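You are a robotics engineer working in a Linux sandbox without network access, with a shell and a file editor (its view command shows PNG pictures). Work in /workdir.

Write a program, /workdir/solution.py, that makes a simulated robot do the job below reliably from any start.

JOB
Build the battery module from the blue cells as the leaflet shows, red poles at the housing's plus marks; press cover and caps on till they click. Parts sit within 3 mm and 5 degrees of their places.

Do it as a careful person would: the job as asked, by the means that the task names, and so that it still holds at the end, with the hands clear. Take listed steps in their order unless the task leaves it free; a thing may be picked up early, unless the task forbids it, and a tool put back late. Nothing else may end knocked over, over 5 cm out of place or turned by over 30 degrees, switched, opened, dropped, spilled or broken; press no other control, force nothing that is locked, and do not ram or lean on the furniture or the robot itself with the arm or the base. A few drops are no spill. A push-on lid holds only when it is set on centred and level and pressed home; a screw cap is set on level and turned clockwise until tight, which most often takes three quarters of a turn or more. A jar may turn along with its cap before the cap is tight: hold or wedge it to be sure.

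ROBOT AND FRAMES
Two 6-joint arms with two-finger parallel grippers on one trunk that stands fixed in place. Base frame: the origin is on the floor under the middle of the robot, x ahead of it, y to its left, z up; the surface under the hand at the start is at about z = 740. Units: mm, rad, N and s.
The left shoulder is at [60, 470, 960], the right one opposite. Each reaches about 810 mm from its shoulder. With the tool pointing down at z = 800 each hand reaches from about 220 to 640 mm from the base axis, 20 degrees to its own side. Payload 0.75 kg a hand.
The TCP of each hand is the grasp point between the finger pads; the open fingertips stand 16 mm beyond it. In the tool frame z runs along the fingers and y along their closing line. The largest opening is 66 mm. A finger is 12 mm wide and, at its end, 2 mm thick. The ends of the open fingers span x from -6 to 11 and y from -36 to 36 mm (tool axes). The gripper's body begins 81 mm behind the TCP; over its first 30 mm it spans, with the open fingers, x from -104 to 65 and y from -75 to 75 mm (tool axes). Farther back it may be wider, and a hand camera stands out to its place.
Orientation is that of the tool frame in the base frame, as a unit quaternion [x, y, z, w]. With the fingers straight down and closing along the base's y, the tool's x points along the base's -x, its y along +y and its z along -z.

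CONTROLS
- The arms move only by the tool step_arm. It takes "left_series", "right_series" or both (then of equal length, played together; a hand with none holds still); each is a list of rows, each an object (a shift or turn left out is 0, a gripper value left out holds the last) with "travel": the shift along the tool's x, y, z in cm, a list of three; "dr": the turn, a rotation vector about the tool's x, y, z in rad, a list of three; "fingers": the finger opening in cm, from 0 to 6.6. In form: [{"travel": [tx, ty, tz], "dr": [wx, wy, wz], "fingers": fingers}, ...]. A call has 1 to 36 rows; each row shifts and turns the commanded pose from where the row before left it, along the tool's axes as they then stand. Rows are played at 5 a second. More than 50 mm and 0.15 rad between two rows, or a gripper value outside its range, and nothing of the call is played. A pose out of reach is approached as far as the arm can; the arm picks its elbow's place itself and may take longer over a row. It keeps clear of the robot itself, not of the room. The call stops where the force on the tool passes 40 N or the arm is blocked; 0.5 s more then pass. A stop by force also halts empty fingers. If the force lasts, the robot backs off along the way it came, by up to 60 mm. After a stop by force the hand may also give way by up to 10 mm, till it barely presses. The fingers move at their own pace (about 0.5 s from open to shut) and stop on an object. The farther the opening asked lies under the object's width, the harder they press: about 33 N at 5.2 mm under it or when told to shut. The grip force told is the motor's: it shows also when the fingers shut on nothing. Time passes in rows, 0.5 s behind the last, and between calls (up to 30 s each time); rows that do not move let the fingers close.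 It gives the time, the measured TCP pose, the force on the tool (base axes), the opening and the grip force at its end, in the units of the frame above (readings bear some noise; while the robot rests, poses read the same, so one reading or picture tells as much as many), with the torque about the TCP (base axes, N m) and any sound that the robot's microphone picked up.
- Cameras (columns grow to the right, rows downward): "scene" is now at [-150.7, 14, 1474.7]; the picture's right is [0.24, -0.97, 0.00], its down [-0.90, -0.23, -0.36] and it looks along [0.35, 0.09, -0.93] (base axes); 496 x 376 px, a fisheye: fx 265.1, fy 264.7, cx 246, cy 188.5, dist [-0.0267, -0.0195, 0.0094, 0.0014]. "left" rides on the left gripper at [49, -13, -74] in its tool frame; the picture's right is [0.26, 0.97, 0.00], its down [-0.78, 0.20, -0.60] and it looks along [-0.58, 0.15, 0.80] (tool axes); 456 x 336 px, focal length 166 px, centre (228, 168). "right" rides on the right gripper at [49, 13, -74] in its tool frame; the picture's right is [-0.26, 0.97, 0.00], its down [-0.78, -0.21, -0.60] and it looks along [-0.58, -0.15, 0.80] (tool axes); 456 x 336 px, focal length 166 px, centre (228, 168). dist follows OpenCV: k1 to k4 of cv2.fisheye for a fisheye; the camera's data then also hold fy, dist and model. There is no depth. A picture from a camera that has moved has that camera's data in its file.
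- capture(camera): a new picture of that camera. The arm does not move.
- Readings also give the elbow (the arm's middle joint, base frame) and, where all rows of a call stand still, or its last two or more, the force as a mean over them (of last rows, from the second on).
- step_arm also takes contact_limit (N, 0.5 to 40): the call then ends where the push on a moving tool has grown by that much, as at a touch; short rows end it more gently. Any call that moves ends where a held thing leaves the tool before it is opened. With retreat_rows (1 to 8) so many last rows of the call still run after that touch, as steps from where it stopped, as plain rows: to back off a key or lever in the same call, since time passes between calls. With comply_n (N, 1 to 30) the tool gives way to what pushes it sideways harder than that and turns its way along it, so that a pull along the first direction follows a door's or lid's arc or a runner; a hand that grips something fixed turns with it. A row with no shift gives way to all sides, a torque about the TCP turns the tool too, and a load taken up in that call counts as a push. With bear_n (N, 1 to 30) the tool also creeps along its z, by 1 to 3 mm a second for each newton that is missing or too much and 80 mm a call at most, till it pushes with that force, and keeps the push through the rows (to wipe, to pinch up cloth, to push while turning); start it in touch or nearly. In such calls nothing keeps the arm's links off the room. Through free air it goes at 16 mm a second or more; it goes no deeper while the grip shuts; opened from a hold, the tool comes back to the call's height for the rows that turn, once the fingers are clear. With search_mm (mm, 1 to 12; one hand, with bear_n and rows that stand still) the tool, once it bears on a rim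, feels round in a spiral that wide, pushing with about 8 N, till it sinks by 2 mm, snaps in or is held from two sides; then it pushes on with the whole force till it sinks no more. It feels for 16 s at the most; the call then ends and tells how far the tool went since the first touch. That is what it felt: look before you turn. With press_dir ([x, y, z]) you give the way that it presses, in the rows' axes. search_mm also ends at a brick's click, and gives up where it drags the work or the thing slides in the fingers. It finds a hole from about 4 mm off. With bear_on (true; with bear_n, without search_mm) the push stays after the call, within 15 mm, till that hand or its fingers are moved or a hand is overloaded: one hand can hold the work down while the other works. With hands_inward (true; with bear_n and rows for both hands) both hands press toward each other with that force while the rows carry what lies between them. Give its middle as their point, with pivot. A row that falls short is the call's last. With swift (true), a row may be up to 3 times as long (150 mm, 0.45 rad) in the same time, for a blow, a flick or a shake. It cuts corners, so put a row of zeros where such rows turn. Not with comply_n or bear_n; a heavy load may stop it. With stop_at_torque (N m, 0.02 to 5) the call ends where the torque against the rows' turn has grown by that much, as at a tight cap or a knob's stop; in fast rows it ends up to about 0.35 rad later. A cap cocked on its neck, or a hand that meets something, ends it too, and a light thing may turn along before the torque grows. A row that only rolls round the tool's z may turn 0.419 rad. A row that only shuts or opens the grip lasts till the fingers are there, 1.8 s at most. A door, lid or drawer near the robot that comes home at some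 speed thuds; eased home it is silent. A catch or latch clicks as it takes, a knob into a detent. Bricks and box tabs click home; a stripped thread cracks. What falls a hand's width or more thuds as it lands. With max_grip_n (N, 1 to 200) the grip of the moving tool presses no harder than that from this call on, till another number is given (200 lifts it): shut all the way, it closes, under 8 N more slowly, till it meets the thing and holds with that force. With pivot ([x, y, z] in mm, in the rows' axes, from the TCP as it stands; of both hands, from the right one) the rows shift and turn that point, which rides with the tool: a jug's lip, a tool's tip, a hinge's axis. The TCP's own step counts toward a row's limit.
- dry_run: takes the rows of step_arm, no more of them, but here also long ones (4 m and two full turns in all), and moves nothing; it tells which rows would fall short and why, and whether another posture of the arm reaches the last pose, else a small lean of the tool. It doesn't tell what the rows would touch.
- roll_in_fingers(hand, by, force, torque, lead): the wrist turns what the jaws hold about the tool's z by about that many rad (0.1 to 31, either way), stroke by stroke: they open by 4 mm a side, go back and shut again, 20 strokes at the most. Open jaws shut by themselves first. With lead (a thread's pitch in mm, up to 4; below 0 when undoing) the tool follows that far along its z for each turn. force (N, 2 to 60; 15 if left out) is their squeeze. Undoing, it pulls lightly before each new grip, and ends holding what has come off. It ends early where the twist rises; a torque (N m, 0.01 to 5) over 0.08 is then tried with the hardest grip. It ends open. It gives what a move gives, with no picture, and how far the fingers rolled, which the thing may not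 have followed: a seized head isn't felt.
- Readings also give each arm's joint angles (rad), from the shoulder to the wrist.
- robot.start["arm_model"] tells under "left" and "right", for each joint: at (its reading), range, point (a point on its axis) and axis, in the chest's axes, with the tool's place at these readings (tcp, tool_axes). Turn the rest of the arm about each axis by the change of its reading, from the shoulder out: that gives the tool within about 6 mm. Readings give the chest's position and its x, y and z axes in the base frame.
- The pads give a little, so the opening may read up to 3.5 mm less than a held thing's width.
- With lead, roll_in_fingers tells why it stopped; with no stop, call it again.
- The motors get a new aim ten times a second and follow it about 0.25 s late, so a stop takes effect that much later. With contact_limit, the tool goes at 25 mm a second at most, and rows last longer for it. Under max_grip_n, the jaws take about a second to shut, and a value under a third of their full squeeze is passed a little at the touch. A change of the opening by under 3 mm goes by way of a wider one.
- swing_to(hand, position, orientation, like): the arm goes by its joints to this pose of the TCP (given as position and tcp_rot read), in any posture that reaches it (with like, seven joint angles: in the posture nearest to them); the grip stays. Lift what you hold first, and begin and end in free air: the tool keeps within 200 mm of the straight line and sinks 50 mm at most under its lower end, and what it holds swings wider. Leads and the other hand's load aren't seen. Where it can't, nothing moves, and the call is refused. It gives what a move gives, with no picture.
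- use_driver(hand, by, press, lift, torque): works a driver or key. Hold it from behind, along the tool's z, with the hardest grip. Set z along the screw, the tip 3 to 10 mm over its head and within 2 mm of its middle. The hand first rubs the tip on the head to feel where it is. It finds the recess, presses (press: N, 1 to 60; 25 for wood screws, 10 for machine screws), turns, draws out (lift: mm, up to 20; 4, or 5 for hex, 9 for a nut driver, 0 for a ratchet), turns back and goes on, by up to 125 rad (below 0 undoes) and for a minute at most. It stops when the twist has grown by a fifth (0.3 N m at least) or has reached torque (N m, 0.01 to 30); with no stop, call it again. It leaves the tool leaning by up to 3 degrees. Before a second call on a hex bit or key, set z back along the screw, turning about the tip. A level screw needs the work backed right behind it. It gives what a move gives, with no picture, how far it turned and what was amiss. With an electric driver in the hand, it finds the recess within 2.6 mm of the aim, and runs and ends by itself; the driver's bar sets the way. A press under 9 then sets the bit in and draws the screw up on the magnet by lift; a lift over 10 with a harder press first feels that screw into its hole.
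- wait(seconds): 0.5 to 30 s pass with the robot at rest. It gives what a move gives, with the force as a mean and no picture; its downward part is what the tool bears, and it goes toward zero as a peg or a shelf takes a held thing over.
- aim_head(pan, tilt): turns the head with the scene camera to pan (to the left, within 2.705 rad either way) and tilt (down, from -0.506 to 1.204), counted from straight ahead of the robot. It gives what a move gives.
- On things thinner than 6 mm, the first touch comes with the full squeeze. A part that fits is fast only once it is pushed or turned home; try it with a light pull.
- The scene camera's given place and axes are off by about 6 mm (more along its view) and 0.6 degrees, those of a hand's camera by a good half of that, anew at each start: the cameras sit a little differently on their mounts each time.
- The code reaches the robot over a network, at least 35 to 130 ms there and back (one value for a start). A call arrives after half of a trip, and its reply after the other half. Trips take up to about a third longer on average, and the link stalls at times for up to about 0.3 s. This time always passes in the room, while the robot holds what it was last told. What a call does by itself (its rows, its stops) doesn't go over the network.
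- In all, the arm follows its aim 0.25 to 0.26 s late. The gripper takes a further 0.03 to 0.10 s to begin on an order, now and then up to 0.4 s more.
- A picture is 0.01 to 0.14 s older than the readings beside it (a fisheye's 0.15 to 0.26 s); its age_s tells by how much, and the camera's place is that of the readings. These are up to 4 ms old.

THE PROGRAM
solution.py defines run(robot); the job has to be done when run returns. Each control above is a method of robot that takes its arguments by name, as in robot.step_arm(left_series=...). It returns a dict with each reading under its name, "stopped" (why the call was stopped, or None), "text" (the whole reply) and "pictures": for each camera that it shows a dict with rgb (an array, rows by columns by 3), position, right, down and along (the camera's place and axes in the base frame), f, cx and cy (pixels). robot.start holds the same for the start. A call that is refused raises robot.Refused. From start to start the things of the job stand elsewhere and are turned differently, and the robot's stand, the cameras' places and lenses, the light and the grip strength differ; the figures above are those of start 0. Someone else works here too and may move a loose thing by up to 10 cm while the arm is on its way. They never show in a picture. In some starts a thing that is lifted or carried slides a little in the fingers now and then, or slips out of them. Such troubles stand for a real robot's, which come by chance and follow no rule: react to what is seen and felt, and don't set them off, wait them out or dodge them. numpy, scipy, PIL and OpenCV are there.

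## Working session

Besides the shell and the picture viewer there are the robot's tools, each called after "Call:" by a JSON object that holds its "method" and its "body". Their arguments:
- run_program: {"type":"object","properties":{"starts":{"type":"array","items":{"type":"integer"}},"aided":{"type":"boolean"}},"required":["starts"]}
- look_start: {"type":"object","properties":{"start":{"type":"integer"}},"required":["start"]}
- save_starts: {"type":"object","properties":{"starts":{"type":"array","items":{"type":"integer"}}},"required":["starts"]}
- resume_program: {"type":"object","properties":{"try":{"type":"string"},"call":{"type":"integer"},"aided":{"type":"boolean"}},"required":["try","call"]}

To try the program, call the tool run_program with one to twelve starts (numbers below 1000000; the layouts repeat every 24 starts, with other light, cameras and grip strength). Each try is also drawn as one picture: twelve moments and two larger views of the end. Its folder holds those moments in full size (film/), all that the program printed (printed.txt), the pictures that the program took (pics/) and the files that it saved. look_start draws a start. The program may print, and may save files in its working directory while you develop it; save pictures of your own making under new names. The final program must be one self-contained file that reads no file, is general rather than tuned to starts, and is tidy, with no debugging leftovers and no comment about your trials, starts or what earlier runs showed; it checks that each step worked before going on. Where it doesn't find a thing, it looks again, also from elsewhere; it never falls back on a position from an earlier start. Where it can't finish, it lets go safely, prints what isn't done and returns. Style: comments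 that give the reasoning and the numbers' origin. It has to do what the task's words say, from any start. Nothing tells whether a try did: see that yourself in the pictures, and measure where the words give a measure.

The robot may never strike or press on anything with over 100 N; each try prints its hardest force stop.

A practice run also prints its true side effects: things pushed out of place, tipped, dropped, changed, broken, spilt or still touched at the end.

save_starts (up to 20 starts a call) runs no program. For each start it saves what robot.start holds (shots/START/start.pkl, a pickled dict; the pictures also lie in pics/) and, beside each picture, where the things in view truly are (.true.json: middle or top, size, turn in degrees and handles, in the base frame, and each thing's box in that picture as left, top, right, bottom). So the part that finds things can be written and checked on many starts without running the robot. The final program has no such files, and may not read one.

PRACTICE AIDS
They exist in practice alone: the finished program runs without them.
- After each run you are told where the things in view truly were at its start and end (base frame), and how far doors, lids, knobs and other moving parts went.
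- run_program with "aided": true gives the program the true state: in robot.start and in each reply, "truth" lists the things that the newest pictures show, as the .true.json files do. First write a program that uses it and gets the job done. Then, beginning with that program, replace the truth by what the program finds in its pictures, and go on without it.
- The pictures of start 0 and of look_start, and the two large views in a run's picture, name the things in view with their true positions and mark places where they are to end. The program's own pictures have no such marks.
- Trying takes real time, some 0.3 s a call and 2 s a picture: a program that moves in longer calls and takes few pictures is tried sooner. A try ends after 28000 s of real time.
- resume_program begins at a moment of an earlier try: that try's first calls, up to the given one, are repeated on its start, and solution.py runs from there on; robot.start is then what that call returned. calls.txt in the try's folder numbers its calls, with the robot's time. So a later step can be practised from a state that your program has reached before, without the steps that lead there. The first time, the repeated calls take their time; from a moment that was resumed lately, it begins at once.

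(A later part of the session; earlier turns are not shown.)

```bash
cd /workdir; cat dev/kin.py dev/ex.py solution.py
```

```text
import numpy as np
from scipy.spatial.transform import Rotation as Rot
DOWN=np.array([[-1.,0,0],[0,1,0],[0,0,-1]])
Rx=lambda a:Rot.from_euler('x',a,degrees=True).as_matrix()
Ry=lambda a:Rot.from_euler('y',a,degrees=True).as_matrix()
Rz=lambda a:Rot.from_euler('z',a,degrees=True).as_matrix()
def pose(r,s):
    return np.array(r[s+'_position'],float), Rot.from_quat(r[s+'_tcp_rot']).as_matrix()
def rows(p0,R0,p1,R1,step=45,ang=0.14):
    rv=Rot.from_matrix(R0.T@R1).as_rotvec()
    n=int(max(1,np.ceil(np.linalg.norm(p1-p0)/step),np.ceil(np.linalg.norm(rv)/ang)))
    out=[];R=R0
    for i in range(n):
        out.append({'travel':[float(x) for x in R.T@(p1-p0)/n/10],'dr':[float(x) for x in rv/n]})
        R=R@Rot.from_rotvec(rv/n).as_matrix()
    return out
def fk_model(m,q,chest=np.array([0,0,960.])):
    R=np.eye(3);t=np.zeros(3)
    for i in range(7):
        a=np.array(m['axis'][i])
        if not a.any(): continue
        a=a/np.linalg.norm(a);p=np.array(m['point'][i])
        Ri=Rot.from_rotvec(a*(q[i]-m['at'][i])).as_matrix()
        t=R@(p-Ri@p)+t;R=R@Ri
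    return R@np.array(m['tcp'])+t+chest, R@np.array(m['tool_axes']).T
SH={'left':np.array([60.,470,960]),'right':np.array([60.,-470,960])}
SG={'left':-1.,'right':1.}
LIM=np.array([[-3.054,3.054],[-1.815,1.2217],[0.035,3.106],[-3.054,3.054],[-1.8326,2.199],[-3.054,3.054]])
def rz(a): c,s=np.cos(a),np.sin(a); return np.array([[c,-s,0],[s,c,0],[0,0,1.]])
def ry(a): c,s=np.cos(a),np.sin(a); return np.array([[c,0,s],[0,1.,0],[-s,0,c]])
def fk(side,q):
    g=SG[side]
    R=rz(g*q[0])@ry(q[1]); p=SH[side]+R@[59.5,0,300]
    R=R@ry(q[2]); p=p+R@[0,0,300]
    R=R@rz(g*q[3])@ry(q[4])@rz(g*q[5])
    return p+R@[0,0,199.75],R
def ik(side,p,R):
    g=SG[side]; w=p-R[:,2]*199.75-SH[side]
    a=np.arctan2(w[1],w[0]); r=np.hypot(w[0],w[1]); d=np.hypot(r,w[2])
    L1=np.hypot(59.5,300);L2=300;o=np.arctan2(59.5,300)
    c=(d*d-L1*L1-L2*L2)/(2*L1*L2)
    if abs(c)>1: return []
    e=np.arccos(c)
    q2=np.arctan2(r,w[2])-np.arctan2(L2*np.sin(e),L1+L2*np.cos(e))-o
    q3=e+o
    M=(rz(a)@ry(q2+q3)).T@R
    out=[]
    for sg in (1,-1):
        q5=sg*np.arccos(np.clip(M[2,2],-1,1))
        q4=np.arctan2(sg*M[1,2],sg*M[0,2]); q6=np.arctan2(sg*M[2,1],-sg*M[2,0])
        q=np.array([g*a,q2,q3,g*q4,q5,g*q6])
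        if (q>=LIM[:,0]).all() and (q<=LIM[:,1]).all(): out.append(q)
    return out
def q7(q): return [float(x) for x in (q[0],q[1],0,q[2],q[3],q[4],q[5])]
def q6(r,side): return np.array(r[side+'_joint angles'])[[0,1,3,4,5,6]]
CAM={'left':(np.array([49,-13,-74.]),np.array([[0.256,0.967,0],[-0.776,0.205,-0.597],[-0.577,0.153,0.802]]).T),
     'right':(np.array([49,13,-74.]),np.array([[-0.256,0.967,0],[-0.776,-0.205,-0.597],[-0.577,-0.153,0.802]]).T)}
def unproject(c,uv):
    uv=np.atleast_2d(uv).astype(float)
    x=(uv[:,0]-c['cx'])/c['f'];y=(uv[:,1]-c['cy'])/c.get('fy',c['f'])
    if c.get('model')=='fisheye':
        rd=np.hypot(x,y)+1e-12;t=rd.copy();k=c['dist']
        for _ in range(10): t=rd/(1+k[0]*t**2+k[1]*t**4+k[2]*t**6+k[3]*t**8)
        d=np.stack([np.sin(t)*x/rd,np.sin(t)*y/rd,np.cos(t)],1)
    else: d=np.stack([x,y,np.ones_like(x)],1)
    return d@np.array([c['right'],c['down'],c['along']])
def onplane(c,uv,z):
    d=unproject(c,uv);p=np.array(c['position'])
    return p+d*((z-p[2])/d[:,2:3])
def project(c,P):
    v=(np.atleast_2d(P)-c['position'])@np.array([c['right'],c['down'],c['along']]).T
    if c.get('model')=='fisheye':
        r=np.hypot(v[:,0],v[:,1])+1e-12;t=np.arctan2(r,v[:,2]);k=c['dist']
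        td=t*(1+k[0]*t**2+k[1]*t**4+k[2]*t**6+k[3]*t**8)
        return np.stack([c['cx']+c['f']*td*v[:,0]/r,c['cy']+c['fy']*td*v[:,1]/r],1)
    return np.stack([c['cx']+c['f']*v[:,0]/v[:,2],c['cy']+c['f']*v[:,1]/v[:,2]],1)
import numpy as np,time,pickle
from kin import *
np.set_printoptions(precision=2,suppress=True,linewidth=160)
class Ex:
    def __init__(s,robot): s.robot=robot; s.r=robot.start; s.log=[]
    def rep(s,side,p,R,tag):
        p1,R1=pose(s.r,side)
        print(tag,side,'goal',np.array(p),'err',p1-p,np.degrees(Rot.from_matrix(R1@R.T).as_rotvec()),s.r['stopped'],s.r[side+'_ft_force'],'q',q6(s.r,side),'t',s.r['time_s'])
    def go(s,side,p,R,**kw):
        p0,R0=pose(s.r,side)
        s.r=s.robot.step_arm(**{side+'_series':rows(p0,R0,np.array(p,float),R)},**kw)
        s.rep(side,p,R,'go')
    def swing(s,side,p,R,like=None):
        kw={} if like is None else {'like':q7(like)}
        try:
            s.r=s.robot.swing_to(hand=side,position=[float(x) for x in p],orientation=[float(x) for x in Rot.from_matrix(R).as_quat()],**kw)
        except s.robot.Refused as e:
            print('refused',p,e); return False
        s.rep(side,p,R,'swing'); return True
    def grip(s,side,w,**kw):
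        s.r=s.robot.step_arm(**{side+'_series':[{'fingers':w/10}]},**kw)
        print('grip',w,s.r[side+'_finger_gap'],s.r[side+'_grip_force'])
    def cap(s,c):
        x=s.robot.capture(camera=c)
        s.log.append(dict(cam=c,pic=x['pictures'][c],r={k:v for k,v in s.r.items() if k not in('pictures','text')},truth=x.get('truth')))
        return x['pictures'][c]
    def save(s): pickle.dump(s.log,open('log.pkl','wb'))
import sys; sys.path.insert(0,'/workdir/dev')
from ex import *
def run(robot):
    t0=time.time()
    e=Ex(robot); rng=np.random.default_rng(int(robot.start['left_position'][0]*10))
    steps=[]
    e.cap('scene')
    e.go('right',[300,-450,1050],DOWN); e.go('left',[300,450,1050],DOWN)
    for side in('left','right'):
        g=1 if side=='left' else -1
        p=np.array([350,g*300,1000.]);R=DOWN
        e.swing(side,p,R)
        def mv(p1,R1,tag):
            nonlocal p,R
            rw=rows(p,R,p1,R1);q0=q6(e.r,side)
            e.r=robot.step_arm(**{side+'_series':rw});p,R=p1,R1
            steps.append(dict(side=side,tag=tag,p=p,R=R,r={k:v for k,v in e.r.items() if k not in('pictures','truth')}))
        def wait():
            e.r=robot.wait(seconds=.6)
            steps.append(dict(side=side,tag='wait',p=p,R=R,r={k:v for k,v in e.r.items() if k not in('pictures','truth')}))
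        n=0
        while n<16:
            p1=np.array([rng.uniform(300,570),g*rng.uniform(-60,450),rng.uniform(900,960)])
            R1=Rz(rng.uniform(-170,170))@Ry(rng.uniform(-35,35))@DOWN
            q=ik(side,p1,R1)
            if not q or not ik(side,p1+30*(p1-SH[side])/np.linalg.norm(p1-SH[side]),R1): continue
            ok=True;qp=q6(e.r,side);rv=Rot.from_matrix(R.T@R1).as_rotvec()
            for f in np.linspace(0,1,20):
                qs=ik(side,p+f*(p1-p),R@Rot.from_rotvec(f*rv).as_matrix())
                if not qs: ok=False;break
                qn=min(qs,key=lambda x:np.abs(x-qp).max())
                if np.abs(qn-qp).max()>.3 or qn[4]<.3: ok=False;break
                qp=qn
            if not ok or R1[0,2]<-.2: continue
            n+=1
            mv(p1,R1,'big');wait();e.cap(side)
            if n%3==0:
                for k in range(3):
                    mv(p+rng.normal(0,6,3),R@Rot.from_rotvec(rng.normal(0,.015,3)).as_matrix(),'small');wait();e.cap(side)
        for w in(40,15): e.grip(side,w);e.cap(side)
        e.grip(side,66)
        e.swing(side,[300,g*450,1050],DOWN)
    e.cap('scene')
    e.save();pickle.dump(steps,open('steps.pkl','wb'))
    print('real',t0,time.time()-t0)
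```

```bash
cd /workdir; cat dev/vis0.py dev/models0.py
```

```text
import numpy as np, cv2
from scipy.spatial import ConvexHull
from scipy.spatial.transform import Rotation as Rot
def frame(R=np.eye(3),p=(0,0,0)):
    T=np.eye(4);T[:3,:3]=R;T[:3,3]=p;return T
def inv(T): return frame(T[:3,:3].T,-T[:3,:3].T@T[:3,3])
def apply(T,P): return np.asarray(P)@T[:3,:3].T+T[:3,3]
def twist(v): return frame(Rot.from_rotvec(v[3:]).as_matrix(),v[:3])
def untwist(T): return np.r_[T[:3,3],Rot.from_matrix(T[:3,:3]).as_rotvec()]
(OTHER,MAT,BLUE,RED,BLACK,METAL,COPPER,CREAM,ORANGE,YELLOW,WHITE,FINGER,HOLE)=range(13)
PAINT=np.array([[90,90,90],[90,140,115],[30,70,160],[200,40,45],[30,30,30],[160,160,170],[190,100,50],[220,215,195],[235,110,50],[230,185,30],[210,210,210],[15,15,15],[0,0,0]])
def box(x,y,z): return np.array([(a,b,c) for a in x for b in y for c in z],float)
def disc(x,y,r,z,n=16,r2=None):
    a=np.arange(n)*2*np.pi/n
    k=2/(1+np.cos(np.pi/n))
    return np.array([(x+k*rr*np.cos(t),y+k*rr*np.sin(t),c) for c,rr in zip(z,(r,r2 or r)) for t in a])
class Model:
    def __init__(s,solids):
        verts,edges,planes=[],[],[];n=0
        for pts,_ in solids:
            h=ConvexHull(pts)
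            eq=h.equations
            for i,(tri,nb) in enumerate(zip(h.simplices,h.neighbors)):
                for k in range(3):
                    if nb[k]>i and eq[i,:3]@eq[nb[k],:3]<0.9995: edges.append(np.delete(tri,k)+n)
            planes.append(eq[np.unique(eq.round(4),axis=0,return_index=True)[1]])
            verts.append(pts);n+=len(pts)
        s.verts=np.vstack(verts);s.edges=np.array(edges)
        m=max(map(len,planes))
        s.planes=np.array([np.vstack([p]+[p[:1]]*(m-len(p))) for p in planes])
        s.centres=np.array([(v.min(0)+v.max(0))/2 for v in verts])
        s.radii=np.array([np.linalg.norm(v-c,axis=1).max() for v,c in zip(verts,s.centres)])
        s.paint=np.array([c for _,c in solids])
    def cast(s,o,d):
        N=len(d);c=s.centres-o
        b=d@c.T
        ray,sol=np.nonzero((b*b>(c*c).sum(1)-s.radii**2)&(b>-s.radii))
        T=np.full(N,np.inf);P=np.zeros(N,int);NN=np.zeros((N,3))
        if not len(ray): return T,P,NN
        pl=s.planes[sol]
        den=np.einsum('npk,nk->np',pl[:,:,:3],d[ray]);den[np.abs(den)<1e-9]=1e-9
        t=-(s.planes[:,:,:3]@o+s.planes[:,:,3])[sol]/den
        tin=np.where(den<0,t,-np.inf);tout=np.where(den>0,t,np.inf)
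        k=np.arange(len(ray));fi=tin.argmax(1);fo=tout.argmin(1)
        t0=tin[k,fi];t1=tout[k,fo];nr=pl[k,fi,:3]
        hit=(t0<t1)&(t0>0)
        void=hit&(s.paint[sol]==HOLE)
        if void.any():
            h0=np.full(N,np.inf);h1=np.zeros(N);hn=np.zeros((N,3))
            h0[ray[void]]=t0[void];h1[ray[void]]=t1[void];hn[ray[void]]=-pl[k,fo,:3][void]
            cut=(sol==0)&(t0>=h0[ray])&(t0<h1[ray])
            t0=np.where(cut,h1[ray],t0);nr[cut]=hn[ray[cut]]
            hit&=(t0<t1)&(s.paint[sol]!=HOLE)
        i=np.nonzero(hit)[0];i=i[np.argsort(-t0[i])]
        T[ray[i]]=t0[i];P[ray[i]]=s.paint[sol[i]];NN[ray[i]]=nr[i]
        return T,P,NN
class View:
    def __init__(s,pic):
        s.rgb=pic['rgb'];s.h,s.w=s.rgb.shape[:2]
        s.f=np.array([pic['f'],pic.get('fy',pic['f'])]);s.c=np.array([pic['cx'],pic['cy']])-0.5
        s.dist=pic.get('dist') if pic.get('model')=='fisheye' else None
        R=Rot.from_matrix(np.array([pic['right'],pic['down'],pic['along']]).T).as_matrix()
        s.read=frame(R,pic['position']);s.pose=s.read.copy()
        s.img=np.sqrt(s.rgb.astype(np.float32)+6)*16
    def project(s,v):
        if s.dist is None: return v[...,:2]/np.maximum(v[...,2:],1)*s.f+s.c
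        r=np.linalg.norm(v[...,:2],axis=-1,keepdims=True)+1e-9;t=np.arctan2(r,v[...,2:])
        return v[...,:2]/r*t*np.polyval(np.r_[s.dist[::-1],1],t*t)*s.f+s.c
    def rays(s,uv):
        x=(uv-s.c)/s.f
        if s.dist is None: d=np.concatenate([x,np.ones_like(x[...,:1])],-1)
        else:
            rd=np.linalg.norm(x,axis=-1,keepdims=True)+1e-9;t=rd
            for _ in range(6): t=rd/np.polyval(np.r_[s.dist[::-1],1],t*t)
            d=np.concatenate([x/rd*np.sin(t),np.cos(t)],-1)
        return d/np.linalg.norm(d,axis=-1,keepdims=True)
def cast(scene,d):
    """scene: list of (model, pose in camera)"""
    N=len(d);T=np.full(N,np.inf);P=np.zeros(N,int);NN=np.zeros((N,3));W=np.full(N,-1)
    for i,(m,X) in enumerate(scene):
        t,p,n=m.cast(inv(X)[:3,3],d@X[:3,:3])
        k=t<T
        T[k]=t[k];P[k]=p[k];NN[k]=n[k]@X[:3,:3].T;W[k]=i
    return T,P,NN,W
def edge_points(view,scene,i,step=3.,gap=1.8):
    m,X=scene[i]
    V=apply(X,m.verts);e=m.edges[(V[m.edges][:,:,2]>10).all(1)]
    uv=view.project(V)
    n=np.clip(np.linalg.norm(uv[e[:,0]]-uv[e[:,1]],axis=1)/step,0,80)
    tot=np.floor(np.cumsum(n)+.5).astype(int);n=np.diff(np.r_[0,tot])
    k=np.repeat(np.arange(len(e)),n);fr=((np.arange(n.sum())-np.repeat(tot-n,n)+.5)/n[k])[:,None]
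    e=e[k];A,B=V[e[:,0]],V[e[:,1]];Pc=A+fr*(B-A)
    uv=view.project(Pc);t=view.project(Pc+1e-3*(B-A))-uv;t/=np.linalg.norm(t,axis=1,keepdims=True)+1e-12
    nr=np.c_[-t[:,1],t[:,0]]
    ok=((uv>3)&(uv<[view.w-4,view.h-4])).all(1)
    ok[ok]=cast(scene,view.rays(uv[ok]))[0]>np.linalg.norm(Pc[ok],axis=1)-.3
    e,fr,Pc,uv,nr=e[ok],fr[ok],Pc[ok],uv[ok],nr[ok]
    off=np.array([-gap,-.3,.3,gap])
    T,P,NN,W=cast(scene,view.rays((uv+off[:,None,None]*nr).reshape(-1,2)))
    T,P,NN=T.reshape(4,-1),P.reshape(4,-1),NN.reshape(4,-1,3)
    crease=((NN[1]*NN[2]).sum(1)<.7)&((NN[0]*NN[1]).sum(1)>.9)&((NN[2]*NN[3]).sum(1)>.9)
    ok=(P[0]==P[1])&(P[2]==P[3])&((P[1]!=P[2])|crease)
    return dict(e=e[ok],fr=fr[ok],P=apply(inv(X),Pc[ok]),uv=uv[ok],n=nr[ok],a=P[1][ok],b=P[2][ok])
def measure(view,E,reach):
    s=np.arange(-reach-2,reach+2.1,.5)
    uv,nr=E['uv'],E['n'];tg=np.c_[nr[:,1],-nr[:,0]]
    G=(uv[:,None]+s[None,:,None]*nr[:,None]).astype(np.float32)
    prof=sum(cv2.remap(view.img,G+(k*tg[:,None]).astype(np.float32),None,cv2.INTER_LINEAR,borderMode=cv2.BORDER_REPLICATE) for k in(-1,0,1))/3
    g=np.linalg.norm(prof[:,3:]-prof[:,:-3],axis=2);sg=(s[3:]+s[:-3])/2
    peak=(g[:,1:-1]>=g[:,2:])&(g[:,1:-1]>g[:,:-2])
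    sc=np.where(peak,np.sqrt(g[:,1:-1]),0)*np.exp(-.5*(sg[1:-1]/reach)**2)
    j=sc.argmax(1)+1;k=np.arange(len(j))
    a,b,c=g[k,j-1],g[k,j],g[k,j+1]
    off=sg[j]+.25*(a-c)/np.minimum(a-2*b+c,-1e-6)
    return np.clip(off,-reach-2,reach+2),np.where(sc.max(1)>0,np.clip((b-6)/25,0,1),0)
def overlay(view,scene,idx=None,k=3,crop=None):
    im=cv2.resize(view.rgb,None,fx=k,fy=k,interpolation=cv2.INTER_CUBIC)
    for i in (range(len(scene)) if idx is None else idx):
        E=edge_points(view,scene,i,step=1.5,gap=.31)
        for u in E['uv']: cv2.circle(im,tuple(np.round(((u+.5)*k-.5)*4).astype(int)),2,(255,255,0),-1,cv2.LINE_AA,2)
    if crop is not None: im=im[crop[1]*k:crop[3]*k,crop[0]*k:crop[2]*k]
    return im
from vis0 import *
D=dict(pitch=28.6,cell_h=88,cell_x=13,cell_y=29,pole_y=17,pad_x=11.5,pad_y0=5.5,pad_y1=28,pad_h=1,col_r=6,col_h=3,stud_r=2.5,cell_top=101,side_x=9,side_z0=66,side_z1=85,
 h_x=118.5,h_y=32.5,wall=2.5,wall_h=42,blk_x=87,blk_y=29,blk_x1=116,h_top=94,div_t=.75,div_h=42,floor=3,mark_r=12.5,mark_z=21,mark_p=28.6,
 pl_x=127,pl_y=52,
 c_x=118.5,c_y=29,c_t=3,hole_r=5,cs_x=100,cs_y=17,cm_r=12,cm_x=101,cm_y=14,cc_r=6,cc_h=2,c_top=18,cs_r=2.5,peg_x=71,peg_r=1.5,peg_h=10,ch_p=28.6,ch_y=17,
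 s_x=22.5,s_y=6.5,s_t=2,s_hx=14.3,s_hr=3.3,s_bx=5,s_top=11,s_bx2=4,
 v_x=83,v_y=29,v_h=16,v_t=2,tr_x=41,tr_w=23,tr_a=20,tr_b=20,
 cap_r=8,cap_h=20)
pm=lambda a:(-a,a)
def cell(d):
    H=d['cell_h'];S=[(box(pm(d['cell_x']),pm(d['cell_y']),(0,H)),BLUE),(box(pm(d['side_x']),(-d['cell_y']-.1,-20),(d['side_z0'],d['side_z1'])),RED)]
    for s,c,m in((-1,RED,METAL),(1,BLACK,COPPER)):
        S+=[(box(pm(d['pad_x']),(s*d['pad_y0'],s*d['pad_y1']),(H-1,H+d['pad_h'])),c),
            (disc(0,s*d['pole_y'],d['col_r'],(H,H+d['col_h'])),m),(disc(0,s*d['pole_y'],d['stud_r'],(H,d['cell_top']),8),METAL)]
    return S
def housing(d):
    X,Y,w=d['h_x'],d['h_y'],d['wall']
    S=[(box(pm(X),pm(Y),(0,d['floor'])),BLACK),(box(pm(d['pl_x']),pm(d['pl_y']),(-6,0)),METAL)]
    for s in(-1,1):
        S+=[(box(pm(X),(s*Y,s*(Y-w)),(0,d['wall_h'])),BLACK),(box((s*d['blk_x'],s*d['blk_x1']),pm(d['blk_y']),(0,d['h_top'])),METAL)]
    for k in range(-2,3): S.append((box((k*d['pitch']-d['div_t'],k*d['pitch']+d['div_t']),pm(Y-1),(0,d['div_h'])),BLACK))
    for k in range(6): S.append((disc((k-2.5)*d['mark_p'],d['mark_z'],d['mark_r'],(-Y-.1,-Y+.5),24)[:,[0,2,1]],WHITE if k%2 else RED))
    return S
def carrier(d):
    t=d['c_t'];S=[(box(pm(d['c_x']),pm(d['c_y']),(0,t)),CREAM)]
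    for k in range(6):
        for s in(-1,1): S.append((disc((k-2.5)*d['ch_p'],s*d['ch_y'],d['hole_r'],(-.01,t+.01)),HOLE))
    for s,c in((-1,RED),(1,BLACK)):
        S+=[(disc(s*d['cm_x'],d['cm_y'],d['cm_r'],(t-1,t+.1),24),c),(disc(s*d['cs_x'],-d['cs_y'],d['cc_r'],(1,t+d['cc_h'])),METAL),
            (disc(s*d['cs_x'],-d['cs_y'],d['cs_r'],(1,d['c_top']),8),METAL),(disc(s*d['peg_x'],0,d['peg_r'],(1,d['peg_h']),8),CREAM)]
    return S
def strap(d,c=COPPER):
    t=d['s_t'];y=pm(d['s_y'])
    return [(box(pm(d['s_x']),y,(0,t)),c),(np.vstack([box(pm(d['s_bx']),y,(1,)),box(pm(d['s_bx2']),y,(d['s_top'],))]),c)]+[(disc(s*d['s_hx'],0,d['s_hr'],(-.01,t+.01)),HOLE) for s in(-1,1)]
def cover(d):
    X,Y,H,t=d['v_x'],d['v_y'],d['v_h'],d['v_t'];S=[(box(pm(X),pm(Y),(H-t,H)),ORANGE)]
    for s in(-1,1):
        S+=[(box(pm(X),(s*Y,s*(Y-t)),(0,H-.5)),ORANGE),(np.array([(s*x,s*y,z) for x,y in((d['tr_x']-d['tr_w'],-d['tr_a']),(d['tr_x']+d['tr_w'],-d['tr_a']),(d['tr_x'],d['tr_b'])) for z in(H-1,H+.1)]),YELLOW)]
    return S
def cap(d,c=RED): return [(disc(0,0,d['cap_r'],(0,d['cap_h']),20),c)]
BUILD={'blue cell':cell,'module housing':housing,'busbar carrier':carrier,'copper strap':strap,'silver strap':lambda d:strap(d,METAL),'busbar cover':cover,'red pole cap':cap,'black pole cap':lambda d:cap(d,BLACK)}
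def truth_pose(t):
    return frame(Rot.from_euler('z',t['yaw'],degrees=True).as_matrix(),[t['centre'][0],t['centre'][1],t['foot_top_z'][0]])
TABLE=Model([(box((230,900),(-500,900),(700,740)),MAT)])
def finger_solids(s):
    a=np.array([(10.5,.1,12.1),(10.5,.6,12.1),(.5,.1,12.1),(.5,.6,12.1),(-25.5,7.2,-60),(22,7.2,-60),(19.7,22.5,-35),(-17,22.5,-35),(22,22.5,-60),(-25,22.5,-60)])
    b=np.array([(x,y,z) for x in(-25,24) for y,z in((10,-32),(30,-35),(50,-48),(70,-66),(5,-70))],float)
    return [(a*[1,s,1],FINGER),(b*[1,s,1],FINGER)]
FING=[Model(finger_solids(s)) for s in(-1,1)]
def fingers(C,gap):
    return [(m,inv(C)@frame(p=(0,s*gap/2,0))) for m,s in zip(FING,(-1,1))]
def rough_classes(rgb):
    c=cv2.GaussianBlur(rgb.astype(np.float32),(0,0),.8)+8;r,g,b=np.log(c).transpose(2,0,1)
    sg=lambda x:1/(1+np.exp(-x))
    mat=sg((g-r-.13)/.04)*sg((g-b-.03)/.03)*sg((g-3.9)/.1)
    blue=sg((b-r-.4)/.08)*sg((b-g-.2)/.06)
    warm=sg((r-b-.35)/.08)*sg((r-g)/.05)
    dark=sg((4.1-np.maximum(np.maximum(r,g),b))/.15)
    pale=np.clip(1-mat-blue-warm-dark,0,1)
    out=np.zeros((13,)+r.shape,np.float32)
    for k,v in {MAT:mat+.3*pale,BLUE:blue,RED:warm,BLACK:dark,METAL:pale,COPPER:warm,CREAM:pale,ORANGE:warm,YELLOW:warm,WHITE:pale,FINGER:dark}.items(): out[k]=v
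    return out
def coarse_cam(v,C,world,gap):
    cls=rough_classes(v.rgb)
    for span,n,tr,blur in((9,11,0,3),(2,5,4,1.5),(1,5,2,1)):
        sc=[(m,inv(v.pose)@T) for m,T in world]+fingers(C,gap)
        uv=np.stack(np.meshgrid(np.arange(1,v.w,2.),np.arange(1,v.h,2.)),-1).reshape(-1,2);d=v.rays(uv)
        T,P,_,W=cast(sc,d)
        fm=cv2.resize((P==FINGER).reshape(v.h//2,-1).astype(np.float32),(v.w,v.h))
        lab=P.reshape(v.h//2,-1).astype(np.uint8)
        near=(cv2.dilate(lab,np.ones((5,5)))!=cv2.erode(lab,np.ones((5,5)))).ravel()
        i=np.nonzero(near&(P!=FINGER)&(P!=OTHER))[0];i=np.random.default_rng(0).permutation(i)[:1200]
        X=apply(C,d[i]*T[i,None]);lab=P[i]
        S=np.stack([cv2.GaussianBlur(c*(1-fm)+.55*fm,(0,0),blur) for c in cls])
        a=np.radians(np.linspace(-span,span,n));t=(-tr,0,tr) if tr else (0,)
        G=np.stack(np.meshgrid(t,t,t,a,a,a),-1).reshape(-1,6)
        R=Rot.from_rotvec(G[:,3:]).as_matrix()
        best=[]
        for j in range(0,len(G),500):
            Y=(X[None]-G[j:j+500,None,:3])@R[j:j+500]
            u=v.project(apply(inv(C),Y)).round().astype(int);ins=(u>=0).all(-1)&(u[...,0]<v.w)&(u[...,1]<v.h)
            best.append(np.where(ins,S[lab[None],u[...,1].clip(0,v.h-1),u[...,0].clip(0,v.w-1)],.55).mean(1))
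        best=np.concatenate(best);v.pose=v.pose@inv(C)@twist(G[best.argmax()])@C
    return best.max()
def measure2(view,E,reach):
    if not hasattr(view,'cls'): view.cls=rough_classes(view.rgb)
    s=np.arange(-reach-2,reach+2.1,.5)
    uv,nr=E['uv'],E['n'];tg=np.c_[nr[:,1],-nr[:,0]]
    G=(uv[:,None]+s[None,:,None]*nr[:,None]).astype(np.float32)
    prof=sum(cv2.remap(view.img,G+(k*tg[:,None]).astype(np.float32),None,cv2.INTER_LINEAR,borderMode=cv2.BORDER_REPLICATE) for k in(-1,0,1))/3
    g=np.linalg.norm(prof[:,3:]-prof[:,:-3],axis=2);sg=(s[3:]+s[:-3])/2
    def lk(lab,o):
        u=(uv[:,None]+(sg[None,1:-1,None]+o)*nr[:,None]).round().astype(int)
        return np.where((lab==OTHER)[:,None],.5,view.cls[lab[:,None],u[...,1].clip(0,view.h-1),u[...,0].clip(0,view.w-1)])
    comp=(.15+lk(E['a'],-2))*(.15+lk(E['b'],2))
    peak=(g[:,1:-1]>=g[:,2:])&(g[:,1:-1]>g[:,:-2])
    sc=np.where(peak,np.sqrt(g[:,1:-1]),0)*np.exp(-.5*(sg[1:-1]/reach)**2)*comp
    j=sc.argmax(1)+1;k=np.arange(len(j))
    a,b,c=g[k,j-1],g[k,j],g[k,j+1]
    off=sg[j]+.25*(a-c)/np.minimum(a-2*b+c,-1e-6)
    return np.clip(off,-reach-2,reach+2),np.where(sc.max(1)>0,np.clip((b-6)/25,0,1)*np.minimum(comp[k,j-1],1),0)
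```

```bash
cd /workdir; cat dev/fitfinger.py dev/prep.py dev/fitall.py dev/show.py dev/mont.py lst.py; python3 -c "
import pickle,sys
sys.path.insert(0,'dev')
d,D=pickle.load(open('dev/fit1.pkl','rb'))
print({k:round(float(v),2) for k,v in D.items()})
"
```

```text
import pickle,sys
from models0 import *
from kin import pose,CAM
from mont import mont
from scipy.optimize import least_squares
np.set_printoptions(precision=2,suppress=True,linewidth=160)
F=dict(x1=9.5,x0=-.5,t=1.,zt=15.,xb0=-25.,xo1=19.,yo=21.,yb=7.,y0=0.)
def finger(F,s):
    P=np.array([(F['x1'],0,F['zt']),(F['x1'],F['t'],F['zt']),(F['x0'],0,F['zt']),(F['x0'],F['t'],F['zt']),
      (F['xb0'],F['yb'],-60),(22,F['yb'],-60),(F['xo1'],F['yo'],-35),(F['xb0']*.66,F['yo'],-35),(22,F['yo'],-60),(F['xb0'],F['yo'],-60)])
    return (P+[0,F['y0'],0])*[1,s,1]
data=[]
for s in list(range(26)):
    d=pickle.load(open(f'../shots/{s}/start.pkl','rb'))
    for side in('left','right'): data.append(((s,side),d['pictures'][side],d,side))
for s in (3,27):
    L=pickle.load(open(f'../runs/006_start{s}/log.pkl','rb'))
    for i in (7,22,23,24,10,16): data.append(((s,L[i]['cam']),L[i]['pic'],L[i]['r'],L[i]['cam']))
keys=sorted({d[0] for d in data});mount={k:np.zeros(3) for k in keys}
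views=[]
for k,pic,r,side in data:
    v=View(pic);p,R=pose(r,side);views.append((k,v,frame(Rot.from_matrix(CAM[side][1]).as_matrix(),CAM[side][0]),r[side+'_finger_gap']))
names=list(F)
def scene(F,k,C,gap,ms):
    Ci=inv(frame(C[:3,:3],C[:3,3]+mount[k]))
    return [(m,Ci@frame(p=(0,s*gap/2,0))) for m,s in zip(ms,(-1,1))]
ms=[Model([(finger(F,s),FINGER)]) for s in(-1,1)]
G=np.stack(np.meshgrid(np.arange(-8,8.1,1),np.arange(-8,8.1,1),np.arange(-10,10.1,2)),-1).reshape(-1,3)
score={k:0 for k in keys}
for k,v,C,gap in views:
    sc=scene(F,k,C,gap,ms);lum=cv2.GaussianBlur(np.log(v.rgb.astype(np.float32).max(2)+20),(0,0),1.2)
    for i in(0,1):
        E=edge_points(v,sc,i,step=4);ok=(E['a']!=E['b'])&(E['P'][:,2]>-10)
        n=(E['n']*np.where(E['a']==FINGER,1,-1)[:,None])[ok]
        uv=v.project(apply(sc[i][1],E['P'][ok])[None]-(G@C[:3,:3])[:,None])
        f=lambda u:cv2.remap(lum,u.astype(np.float32),None,cv2.INTER_LINEAR,borderMode=cv2.BORDER_REPLICATE)
        score[k]=score[k]+np.clip(f(uv+1.5*n)-f(uv-1.5*n),-.3,.4).sum(1)
for k in keys: mount[k]=G[score[k].argmax()].copy()
for it,reach in enumerate((4,3,3,2,2,2,2,2,2)):
    ms=[Model([(finger(F,s),FINGER)]) for s in(-1,1)]
    obs=[]
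    for k,v,C,gap in views:
        sc=scene(F,k,C,gap,ms)
        for i in(0,1):
            E=edge_points(v,sc,i,step=3)
            ok=(E['a']!=E['b'])&(E['P'][:,2]>-25)
            E={a:b[ok] for a,b in E.items()}
            off,w=measure(v,E,reach)
            obs.append((k,v,C,gap,(-1,1)[i],E,E['uv']+off[:,None]*E['n'],w))
    H=np.zeros((len(names)+3*len(keys),)*2);g=np.zeros(len(H));allr=[]
    for k,v,C,gap,s,E,uv,w in obs:
        def res(F,m):
            V=finger(F,s)+[0,s*gap/2,0];P=V[E['e'][:,0]]*(1-E['fr'])+V[E['e'][:,1]]*E['fr']
            return ((v.project((P-C[:3,3]-m)@C[:3,:3])-uv)*E['n']).sum(1)
        r=res(F,mount[k])
        J=[(res({**F,n:F[n]+.01},mount[k])-r)/.01 for n in names]+[(res(F,mount[k]+.01*e)-r)/.01 for e in np.eye(3)]
        J=np.array(J).T;ww=w/(1+(r/(reach/3))**2)
        ix=np.r_[np.arange(len(names)),len(names)+3*keys.index(k)+np.arange(3)]
        H[np.ix_(ix,ix)]+=J.T@(J*ww[:,None]);g[ix]+=J.T@(ww*r);allr.append(r[w>.5])
    n=len(names);H[np.arange(n),np.arange(n)]+=1
    H[np.arange(n,len(H)),np.arange(n,len(H))]+=.1;g[n:]+=.1*np.concatenate([mount[k] for k in keys])
    dx=-np.linalg.solve(H,g)
    for i,nm in enumerate(names):F[nm]+=dx[i]
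    for i,k in enumerate(keys):mount[k]+=dx[n+3*i:n+3*i+3]
    print(it,np.median(np.abs(np.concatenate(allr))).round(3),{a:round(float(b),2) for a,b in F.items()})
M=np.array([mount[k] for k in keys]);print(M[0::2].mean(0),M[1::2].mean(0),M.std(0))
G=np.array([[C[:3,3] for kk,v,C,g in views if kk==k][0] for k in keys])
print('given sd',G[0::2].std(0),G[0::2].mean(0),'true sd',(G+M)[0::2].std(0),(G+M)[1::2].std(0))
print([(k,mount[k].round(1)) for k in keys[:12]]);pickle.dump(mount,open('mount.pkl','wb'))
ms=[Model([(finger(F,s),FINGER)]) for s in(-1,1)]
mont([overlay(v,scene(F,k,C,gap,ms),k=3,crop=(120,90,340,200)) for k,v,C,gap in [views[i] for i in(0,1,52,53,55,57,58,63)]],2)
import pickle,sys
from models0 import *
from kin import CAM
from mont import mont
np.set_printoptions(precision=2,suppress=True,linewidth=160)
mount=pickle.load(open('mount.pkl','rb'))
M={n:Model(b(D)) for n,b in BUILD.items()}
out=[]
for s in(3,27):
    L=pickle.load(open(f'../runs/006_start{s}/log.pkl','rb'))
    things=[]
    for l in L:
        for t in l['truth']:
            if t['name'] in BUILD and not any(np.linalg.norm(np.subtract(t['centre'],u['centre']))<4 for u in things): things.append(t)
    world=[(M[t['name']],truth_pose(t)) for t in things]+[(TABLE,np.eye(4))]
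    pics=[]
    for i,l in enumerate(L[:23]):
        if i in(19,20,21): continue
        side=l['cam'];v=View(l['pic']);C0=frame(Rot.from_matrix(CAM[side][1]).as_matrix(),CAM[side][0]);C=frame(C0[:3,:3],C0[:3,3]+mount[(s,side)])
        tool=v.read@inv(C0);v.pose=tool@C
        sc=coarse_cam(v,C,world,l['r'][side+'_finger_gap'])
        e=untwist(inv(tool)@v.pose@inv(C));print(s,i,round(sc,2),e[:3],np.degrees(e[3:]))
        pics.append(dict(v=v,C=C,tool=tool,gap=l['r'][side+'_finger_gap'],r=l['r'],side=side,i=i))
    out.append(dict(things=things,pics=pics,s=s))
pickle.dump(out,open('prep.pkl','wb'))
import pickle,sys,os
from models0 import *
np.set_printoptions(precision=2,suppress=True,linewidth=160)
src,dst,reaches=sys.argv[1],sys.argv[2],eval(sys.argv[3])
d=pickle.load(open(src,'rb'))
if isinstance(d,tuple): d,D1=d; D.update(D1)
D.update(eval(sys.argv[4]) if len(sys.argv)>4 else {})
names=list(D);D0=dict(D)
vs=lambda n,D:np.vstack([p for p,_ in BUILD[n](D)])
for S in d:
    for t in S['things']: t.setdefault('T',truth_pose(t))
    S.setdefault('fs',{'left':0.,'right':0.})
for reach,free in reaches:
    M={n:Model(b(D)) for n,b in BUILD.items()}
    dV={n:np.array([(vs(n,{**D,k:D[k]+.01})-M[n].verts)/.01 for k in names]) for n in BUILD}
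    nd=len(names);ix=nd+1
    for S in d:
        S['ix']={'left':ix,'right':ix+1};ix+=2
        for t in S['things']: t['ix']=ix;ix+=6
        for p in S['pics']: p['ix']=ix;ix+=6
    H=np.zeros((ix,ix));g=np.zeros(ix);stat={}
    def prior(i,sd,val):
        i=np.atleast_1d(i);H[i,i]+=1/np.square(sd);g[i]+=val/np.square(sd)
    for S in d:
        for side in('left','right'): prior(S['ix'][side],.03 if free>1 else 1e-6,S['fs'][side] if free>1 else 0)
        for t in S['things']: prior(t['ix']+np.arange(6),np.array([.3,.3,.1,1e-3,1e-3,.005])*(1 if free else .01),untwist(inv(truth_pose(t))@t['T']))
        for p in S['pics']:
            v=p['v'];Ci=inv(p['C']);prior(p['ix']+np.arange(6),np.array([5,5,5,.1,.1,.1]),untwist(inv(p['tool'])@v.pose@Ci))
            v.f=np.array([165.6,165.6])*(1+S['fs'][p['side']])
            sc=[(M[t['name']],inv(v.pose)@t['T']) for t in S['things']]+[(TABLE,inv(v.pose))]+fingers(p['C'],p['gap']);rr=[]
            for i,t in enumerate(S['things']):
                E=edge_points(v,sc,i)
                ok=(E['a']!=FINGER)&(E['b']!=FINGER);E={a:b[ok] for a,b in E.items()}
                if ok.sum()<5: continue
                off,w=measure2(v,E,reach);X=sc[i][1];Pc=apply(X,E['P']);n=E['n'];z=Pc[:,2:]
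                G=np.c_[n*v.f/z,-(n*v.f*Pc[:,:2]).sum(1,keepdims=True)/z**2]
                Go=G@X[:3,:3];Gt=G@Ci[:3,:3];Pt=apply(p['C'],Pc)
                dP=dV[t['name']][:,E['e'][:,0]]*(1-E['fr'])+dV[t['name']][:,E['e'][:,1]]*E['fr']
                rel=E['uv']-v.c
                J=np.c_[np.einsum('knc,nc->nk',dP,Go),((rel*n).sum(1)*(rel**2).sum(1)/165.6**2),(rel*n).sum(1),Go,np.cross(E['P'],Go),-Gt,-np.cross(Pt,Gt)]
                I=np.r_[np.arange(nd+1),S['ix'][p['side']],t['ix']+np.arange(6),p['ix']+np.arange(6)]
                ww=w/(1+(off/(reach/3))**2)/4
                H[np.ix_(I,I)]+=J.T@(J*ww[:,None]);g[I]-=J.T@(ww*off);rr.append(off[w>.4]);stat.setdefault(t['name'],[]).append(off[w>.4])
            p['res']=np.median(np.abs(np.concatenate(rr)))
    prior(np.arange(nd),1. if free else 1e-3,0);prior(nd,1e-6,0)
    dx=-np.linalg.solve(H,g)
    for i,k in enumerate(names): D[k]+=float(dx[i])
    for S in d:
        for side in('left','right'): S['fs'][side]+=dx[S['ix'][side]]
        for t in S['things']: t['T']=t['T']@twist(dx[t['ix']:t['ix']+6])
        for p in S['pics']: p['v'].pose=p['v'].pose@inv(p['C'])@twist(dx[p['ix']:p['ix']+6])@p['C']
    print(reach,{k[:9]:round(float(np.median(np.abs(np.concatenate(v)))),2) for k,v in stat.items()})
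sd=np.sqrt(np.diag(np.linalg.inv(H)))
print(' '.join(f'{k}={D[k]:.2f}'+('?' if sd[i]>.3 else '') for i,k in enumerate(names)))
for S in d:
    print({k:round(float(x),4) for k,x in S['fs'].items()})
    for p in S['pics']:
        e=untwist(inv(p['tool'])@p['v'].pose@inv(p['C']));print(p['i'],p['side'][0],'%.2f'%p['res'],e[:3],np.degrees(e[3:]))
pickle.dump((d,D),open(dst,'wb'))
import pickle,sys
from models0 import *
from mont import mont
d=pickle.load(open(sys.argv[1],'rb'))
if isinstance(d,tuple): d,D=d
M={n:Model(b(D)) for n,b in BUILD.items()}
ims=[]
for s,i,*crop in eval(sys.argv[2]):
    p=d[s]['pics'][i];v=p['v']
    sc=[(M[t['name']],inv(v.pose)@t.get('T',truth_pose(t))) for t in d[s]['things']]+[(TABLE,inv(v.pose))]+fingers(p['C'],p['gap'])
    k=int(sys.argv[3])
    ims.append(overlay(v,sc,range(len(sc)-3),k=k,crop=crop or None))
mont(ims,int(sys.argv[4]),k=float(sys.argv[5]) if len(sys.argv)>5 else 1)
import sys,cv2,pickle,numpy as np
def mont(ims,cols,out='/tmp/a.png',k=1,labels=None):
    ims=[cv2.resize(i,None,fx=k,fy=k,interpolation=cv2.INTER_CUBIC) if k!=1 else i.copy() for i in ims]
    h=max(i.shape[0] for i in ims);w=max(i.shape[1] for i in ims)
    ims=[np.pad(i,((0,h-i.shape[0]),(0,w-i.shape[1]),(0,0))) for i in ims]
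    if labels is not None:
        for i,l in zip(ims,labels): cv2.putText(i,str(l),(4,16),0,0.55,(255,255,0),2)
    while len(ims)%cols: ims.append(ims[0]*0)
    cv2.imwrite(out,np.vstack([np.hstack(ims[i:i+cols]) for i in range(0,len(ims),cols)])[:,:,::-1])
if __name__=='__main__':
    L=pickle.load(open(sys.argv[1]+'/log.pkl','rb'))
    idx=eval(sys.argv[2]);cols=int(sys.argv[3]);k=float(sys.argv[4])
    mont([np.ascontiguousarray(L[i]['pic']['rgb']) for i in idx],cols,sys.argv[5] if len(sys.argv)>5 else '/tmp/a.png',k,list(idx))
    print(len(L))
import json,sys,pickle
for s in map(int,sys.argv[1:]):
    t=json.load(open(f'shots/{s}/pics/000_scene.true.json'))
    d=pickle.load(open(f'shots/{s}/start.pkl','rb'))
    print('---',s,d['left_position'],d['right_position'],d['head pan, tilt'],d['chest position'])
    for th in t['things']:
        print('  ',th['name'],[int(x) for x in th['centre']],th['yaw'],th['tilt'],th['foot_top_z'],{k:v for k,v in th.items() if k not in('name','centre','size','yaw','tilt','foot_top_z','box')} or '')
{'pitch': 30.11, 'cell_h': 90.0, 'cell_x': 12.39, 'cell_y': 27.73, 'pole_y': 16.01, 'pad_x': 12.01, 'pad_y0': 4.29, 'pad_y1': 27.94, 'pad_h': 0.35, 'col_r': 5.73, 'col_h': 4.44, 'stud_r': 2.33, 'cell_top': 100.82, 'side_x': 8.33, 'side_z0': 67.52, 'side_z1': 85.62, 'h_x': 118.46, 'h_y': 32.04, 'wall': 1.85, 'wall_h': 49.16, 'blk_x': 89.85, 'blk_y': 29.92, 'blk_x1': 118.49, 'h_top': 94.12, 'div_t': -0.0, 'div_h': 48.22, 'floor': 3.66, 'mark_r': 12.29, 'mark_z': 30.09, 'mark_p': 30.09, 'pl_x': 139.87, 'pl_y': 55.0, 'c_x': 118.85, 'c_y': 29.25, 'c_t': 3.78, 'hole_r': 6.6, 'cs_x': 105.08, 'cs_y': 15.94, 'cm_r': 10.73, 'cm_x': 105.14, 'cm_y': 14.06, 'cc_r': 6.84, 'cc_h': 0.12, 'c_top': 16.56, 'cs_r': 2.43, 'peg_x': 74.4, 'peg_r': 2.69, 'peg_h':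 8.98, 'ch_p': 30.03, 'ch_y': 15.99, 's_x': 22.35, 's_y': 6.34, 's_t': 1.93, 's_hx': 15.0, 's_hr': 3.41, 's_bx': 3.94, 's_top': 10.37, 's_bx2': 4.53, 'v_x': 83.1, 'v_y': 28.97, 'v_h': 16.12, 'v_t': 3.68, 'tr_x': 40.19, 'tr_w': 17.28, 'tr_a': 17.89, 'tr_b': 13.55, 'cap_r': 7.62, 'cap_h': 19.4}
```

View /workdir/start0/pics/000_scene.png

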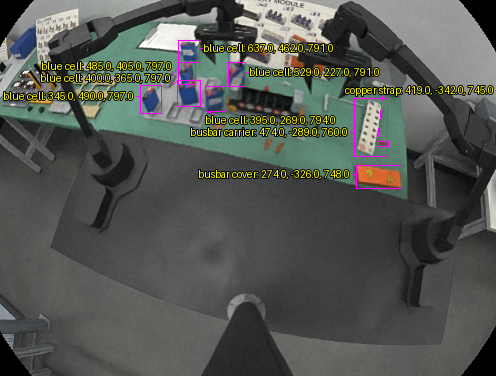

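```bash
cd /workdir; python3 dev/mont.py runs/007_start4 "range(1,21)" 4 0.9; python3 -c "
import pickle,numpy as np
L=pickle.load(open('runs/007_start4/log.pkl','rb'))
print(L[3]['r'].keys()); print(L[3]['r']); print({k:v for k,v in L[3]['pic'].items() if k!='rgb'}); print(L[3]['truth'][:3])
S=pickle.load(open('runs/007_start4/steps.pkl','rb'))
print(S[1]['r']['text'])
"
```

```text
68
dict_keys(['stopped', 'time_s', 'left_position', 'left_tcp_rot', 'left_ft_force', 'left_mean force', 'left_moment', 'left_finger_gap', 'left_grip_force', 'left_joint angles', 'left_elbow', 'right_position', 'right_tcp_rot', 'right_ft_force', 'right_mean force', 'right_moment', 'right_finger_gap', 'right_grip_force', 'right_joint angles', 'right_elbow', 'chest position', 'chest axes', 'head pan, tilt', 'truth'])
{'stopped': None, 'time_s': 20.6, 'left_position': [532.4, 358.6, 948.4], 'left_tcp_rot': [-0.666, 0.716, 0.148, 0.145], 'left_ft_force': [-12.1, 5.4, -0.9], 'left_mean force': [-11.65, 5.1, -1.57], 'left_moment': [0.03, -0.12, -0.16], 'left_finger_gap': 66.0, 'left_grip_force': 0.0, 'left_joint angles': [0.387, 0.571, 0.0, 1.162, -0.387, 1.564, 1.92], 'left_elbow': [256.9, 389.7, 1179.9], 'right_position': [297.3, -449.3, 1050.8], 'right_tcp_rot': [0.001, 1.0, 0.006, -0.001], 'right_ft_force': [0.8, 0.9, 0.6], 'right_mean force': [1.66, 1.04, 0.37], 'right_moment': [-0.04, -0.02, -0.06], 'right_finger_gap': 66.0, 'right_grip_force': 0.0, 'right_joint angles': [0.077, -0.398, 0.0, 2.0, 0.012, 1.543, 0.077], 'right_elbow': [-0.9, -474.8, 1260.3], 'chest position': [-0.1, -0.1, 959.9], 'chest axes': [[1.0, 0.0, 0.0], [0.0, 1.0, 0.0], [0.0, 0.0, 1.0]], 'head pan, tilt': [-0.291, 0.927], 'truth': [{'name': 'blue cell', 'centre': [345.0, 220.0, 797.0], 'size': [26.0, 58.0, 101.0], 'yaw':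 -90.0, 'tilt': 0, 'foot_top_z': [746.0, 847.0]}, {'name': 'blue cell', 'centre': [360.0, 270.0, 797.0], 'size': [26.0, 58.0, 101.0], 'yaw': -99.0, 'tilt': 0, 'foot_top_z': [746.0, 847.0]}, {'name': 'blue cell', 'centre': [407.0, 456.0, 791.0], 'size': [26.0, 58.0, 101.0], 'yaw': 139.0, 'tilt': 0, 'foot_top_z': [740.0, 841.0]}, {'name': 'blue cell', 'centre': [485.0, 220.0, 797.0], 'size': [26.0, 58.0, 101.0], 'yaw': -90.0, 'tilt': 0, 'foot_top_z': [746.0, 847.0]}, {'name': 'blue cell', 'centre': [586.0, 285.0, 791.0], 'size': [26.0, 58.0, 101.0], 'yaw': 51.0, 'tilt': 0, 'foot_top_z': [740.0, 841.0]}, {'name': 'blue cell', 'centre': [581.0, 416.0, 791.0], 'size': [26.0, 58.0, 101.0], 'yaw': -33.0, 'tilt': 0, 'foot_top_z': [740.0, 841.0]}, {'name': 'busbar carrier', 'centre': [411.0, -397.0, 756.0], 'size': [237.0, 58.0, 18.0], 'yaw': 178.0, 'tilt': 3, 'foot_top_z': [740.0, 773.0]}, {'name': 'copper strap', 'centre': [252.0, -353.0, 745.0], 'size': [45.0, 13.0, 11.0], 'yaw': 70.0, 'tilt': 0, 'foot_top_z': [740.0, 751.0]}, {'name': 'copper strap', 'centre': [303.0, -153.0, 745.0], 'size': [45.0, 13.0, 11.0], 'yaw': 42.0, 'tilt': 0, 'foot_top_z': [740.0, 751.0]}, {'name': 'copper strap', 'centre': [308.0, -248.0, 745.0], 'size': [45.0, 13.0, 11.0], 'yaw': 111.0, 'tilt': 0, 'foot_top_z': [740.0, 751.0]}, {'name': 'copper strap', 'centre': [332.0, -79.0, 745.0], 'size': [45.0, 13.0, 11.0], 'yaw': -141.0, 'tilt': 0, 'foot_top_z': [740.0, 751.0]}, {'name': 'copper strap', 'centre': [264.0, -54.0, 745.0], 'size': [45.0, 13.0, 11.0], 'yaw': -78.0, 'tilt': 0, 'foot_top_z': [740.0, 751.0]}, {'name': 'silver strap', 'centre': [318.0, 123.0, 745.0], 'size': [45.0, 13.0, 11.0], 'yaw': 149.0, 'tilt': 0, 'foot_top_z': [740.0, 751.0]}, {'name': 'silver strap', 'centre': [324.0, 17.0, 745.0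], 'size': [45.0, 13.0, 11.0], 'yaw': -16.0, 'tilt': 0, 'foot_top_z': [740.0, 751.0]}, {'name': 'busbar cover', 'centre': [395.0, -254.0, 748.0], 'size': [166.0, 58.0, 16.0], 'yaw': 88.0, 'tilt': 0, 'foot_top_z': [740.0, 756.0]}, {'name': 'red pole cap', 'centre': [557.0, -112.0, 750.0], 'size': [16.0, 16.0, 20.0], 'yaw': 30.0, 'tilt': 0, 'foot_top_z': [740.0, 760.0]}]}
{'position': array([541.2, 282.5, 995.4]), 'right': array([-0.9821, -0.1681, -0.0854]), 'down': array([-0.1572,  0.4799,  0.8631]), 'along': array([-0.1041,  0.8611, -0.4977]), 'f': 165.6, 'cx': 228.0, 'cy': 168.0, 'age_s': 0.116}
[{'name': 'blue cell', 'centre': [345.0, 220.0, 797.0], 'size': [26.0, 58.0, 101.0], 'yaw': -90.0, 'tilt': 0, 'foot_top_z': [746.0, 847.0]}, {'name': 'blue cell', 'centre': [360.0, 270.0, 797.0], 'size': [26.0, 58.0, 101.0], 'yaw': -99.0, 'tilt': 0, 'foot_top_z': [746.0, 847.0]}, {'name': 'blue cell', 'centre': [407.0, 456.0, 791.0], 'size': [26.0, 58.0, 101.0], 'yaw': 139.0, 'tilt': 0, 'foot_top_z': [740.0, 841.0]}]
time_s: 10.9
left_position: [559.5, 309.1, 909.9]
left_tcp_rot: [0.969, 0.237, 0.068, -0.027]
left_ft_force: [-12.7, 3.5, -0.4]
left_mean force: [-12.02, 3.49, -0.77]
left_moment: [0.01, 0.02, 0.11]
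left_finger_gap: 66.0
left_grip_force: 0.0
left_joint angles: [0.358, 0.586, 0.0, 1.218, -0.127, 1.255, -2.269]
left_elbow: [262.0, 394.9, 1177.0]
right_position: [297.5, -449.0, 1050.9]
right_tcp_rot: [0.0, 1.0, 0.006, -0.001]
right_ft_force: [2.2, 1.8, 1.1]
right_mean force: [2.31, 1.7, 0.67]
right_moment: [-0.03, -0.08, -0.1]
right_finger_gap: 66.0
right_grip_force: 0.1
right_joint angles: [0.079, -0.398, 0.0, 1.998, 0.012, 1.543, 0.077]
right_elbow: [-0.9, -474.8, 1260.3]
chest position: [-0.1, -0.1, 959.9]
chest axes: [[1.0, 0.0, 0.0], [0.0, 1.0, 0.0], [0.0, 0.0, 1.0]]
head pan, tilt: [-0.291, 0.927]
```

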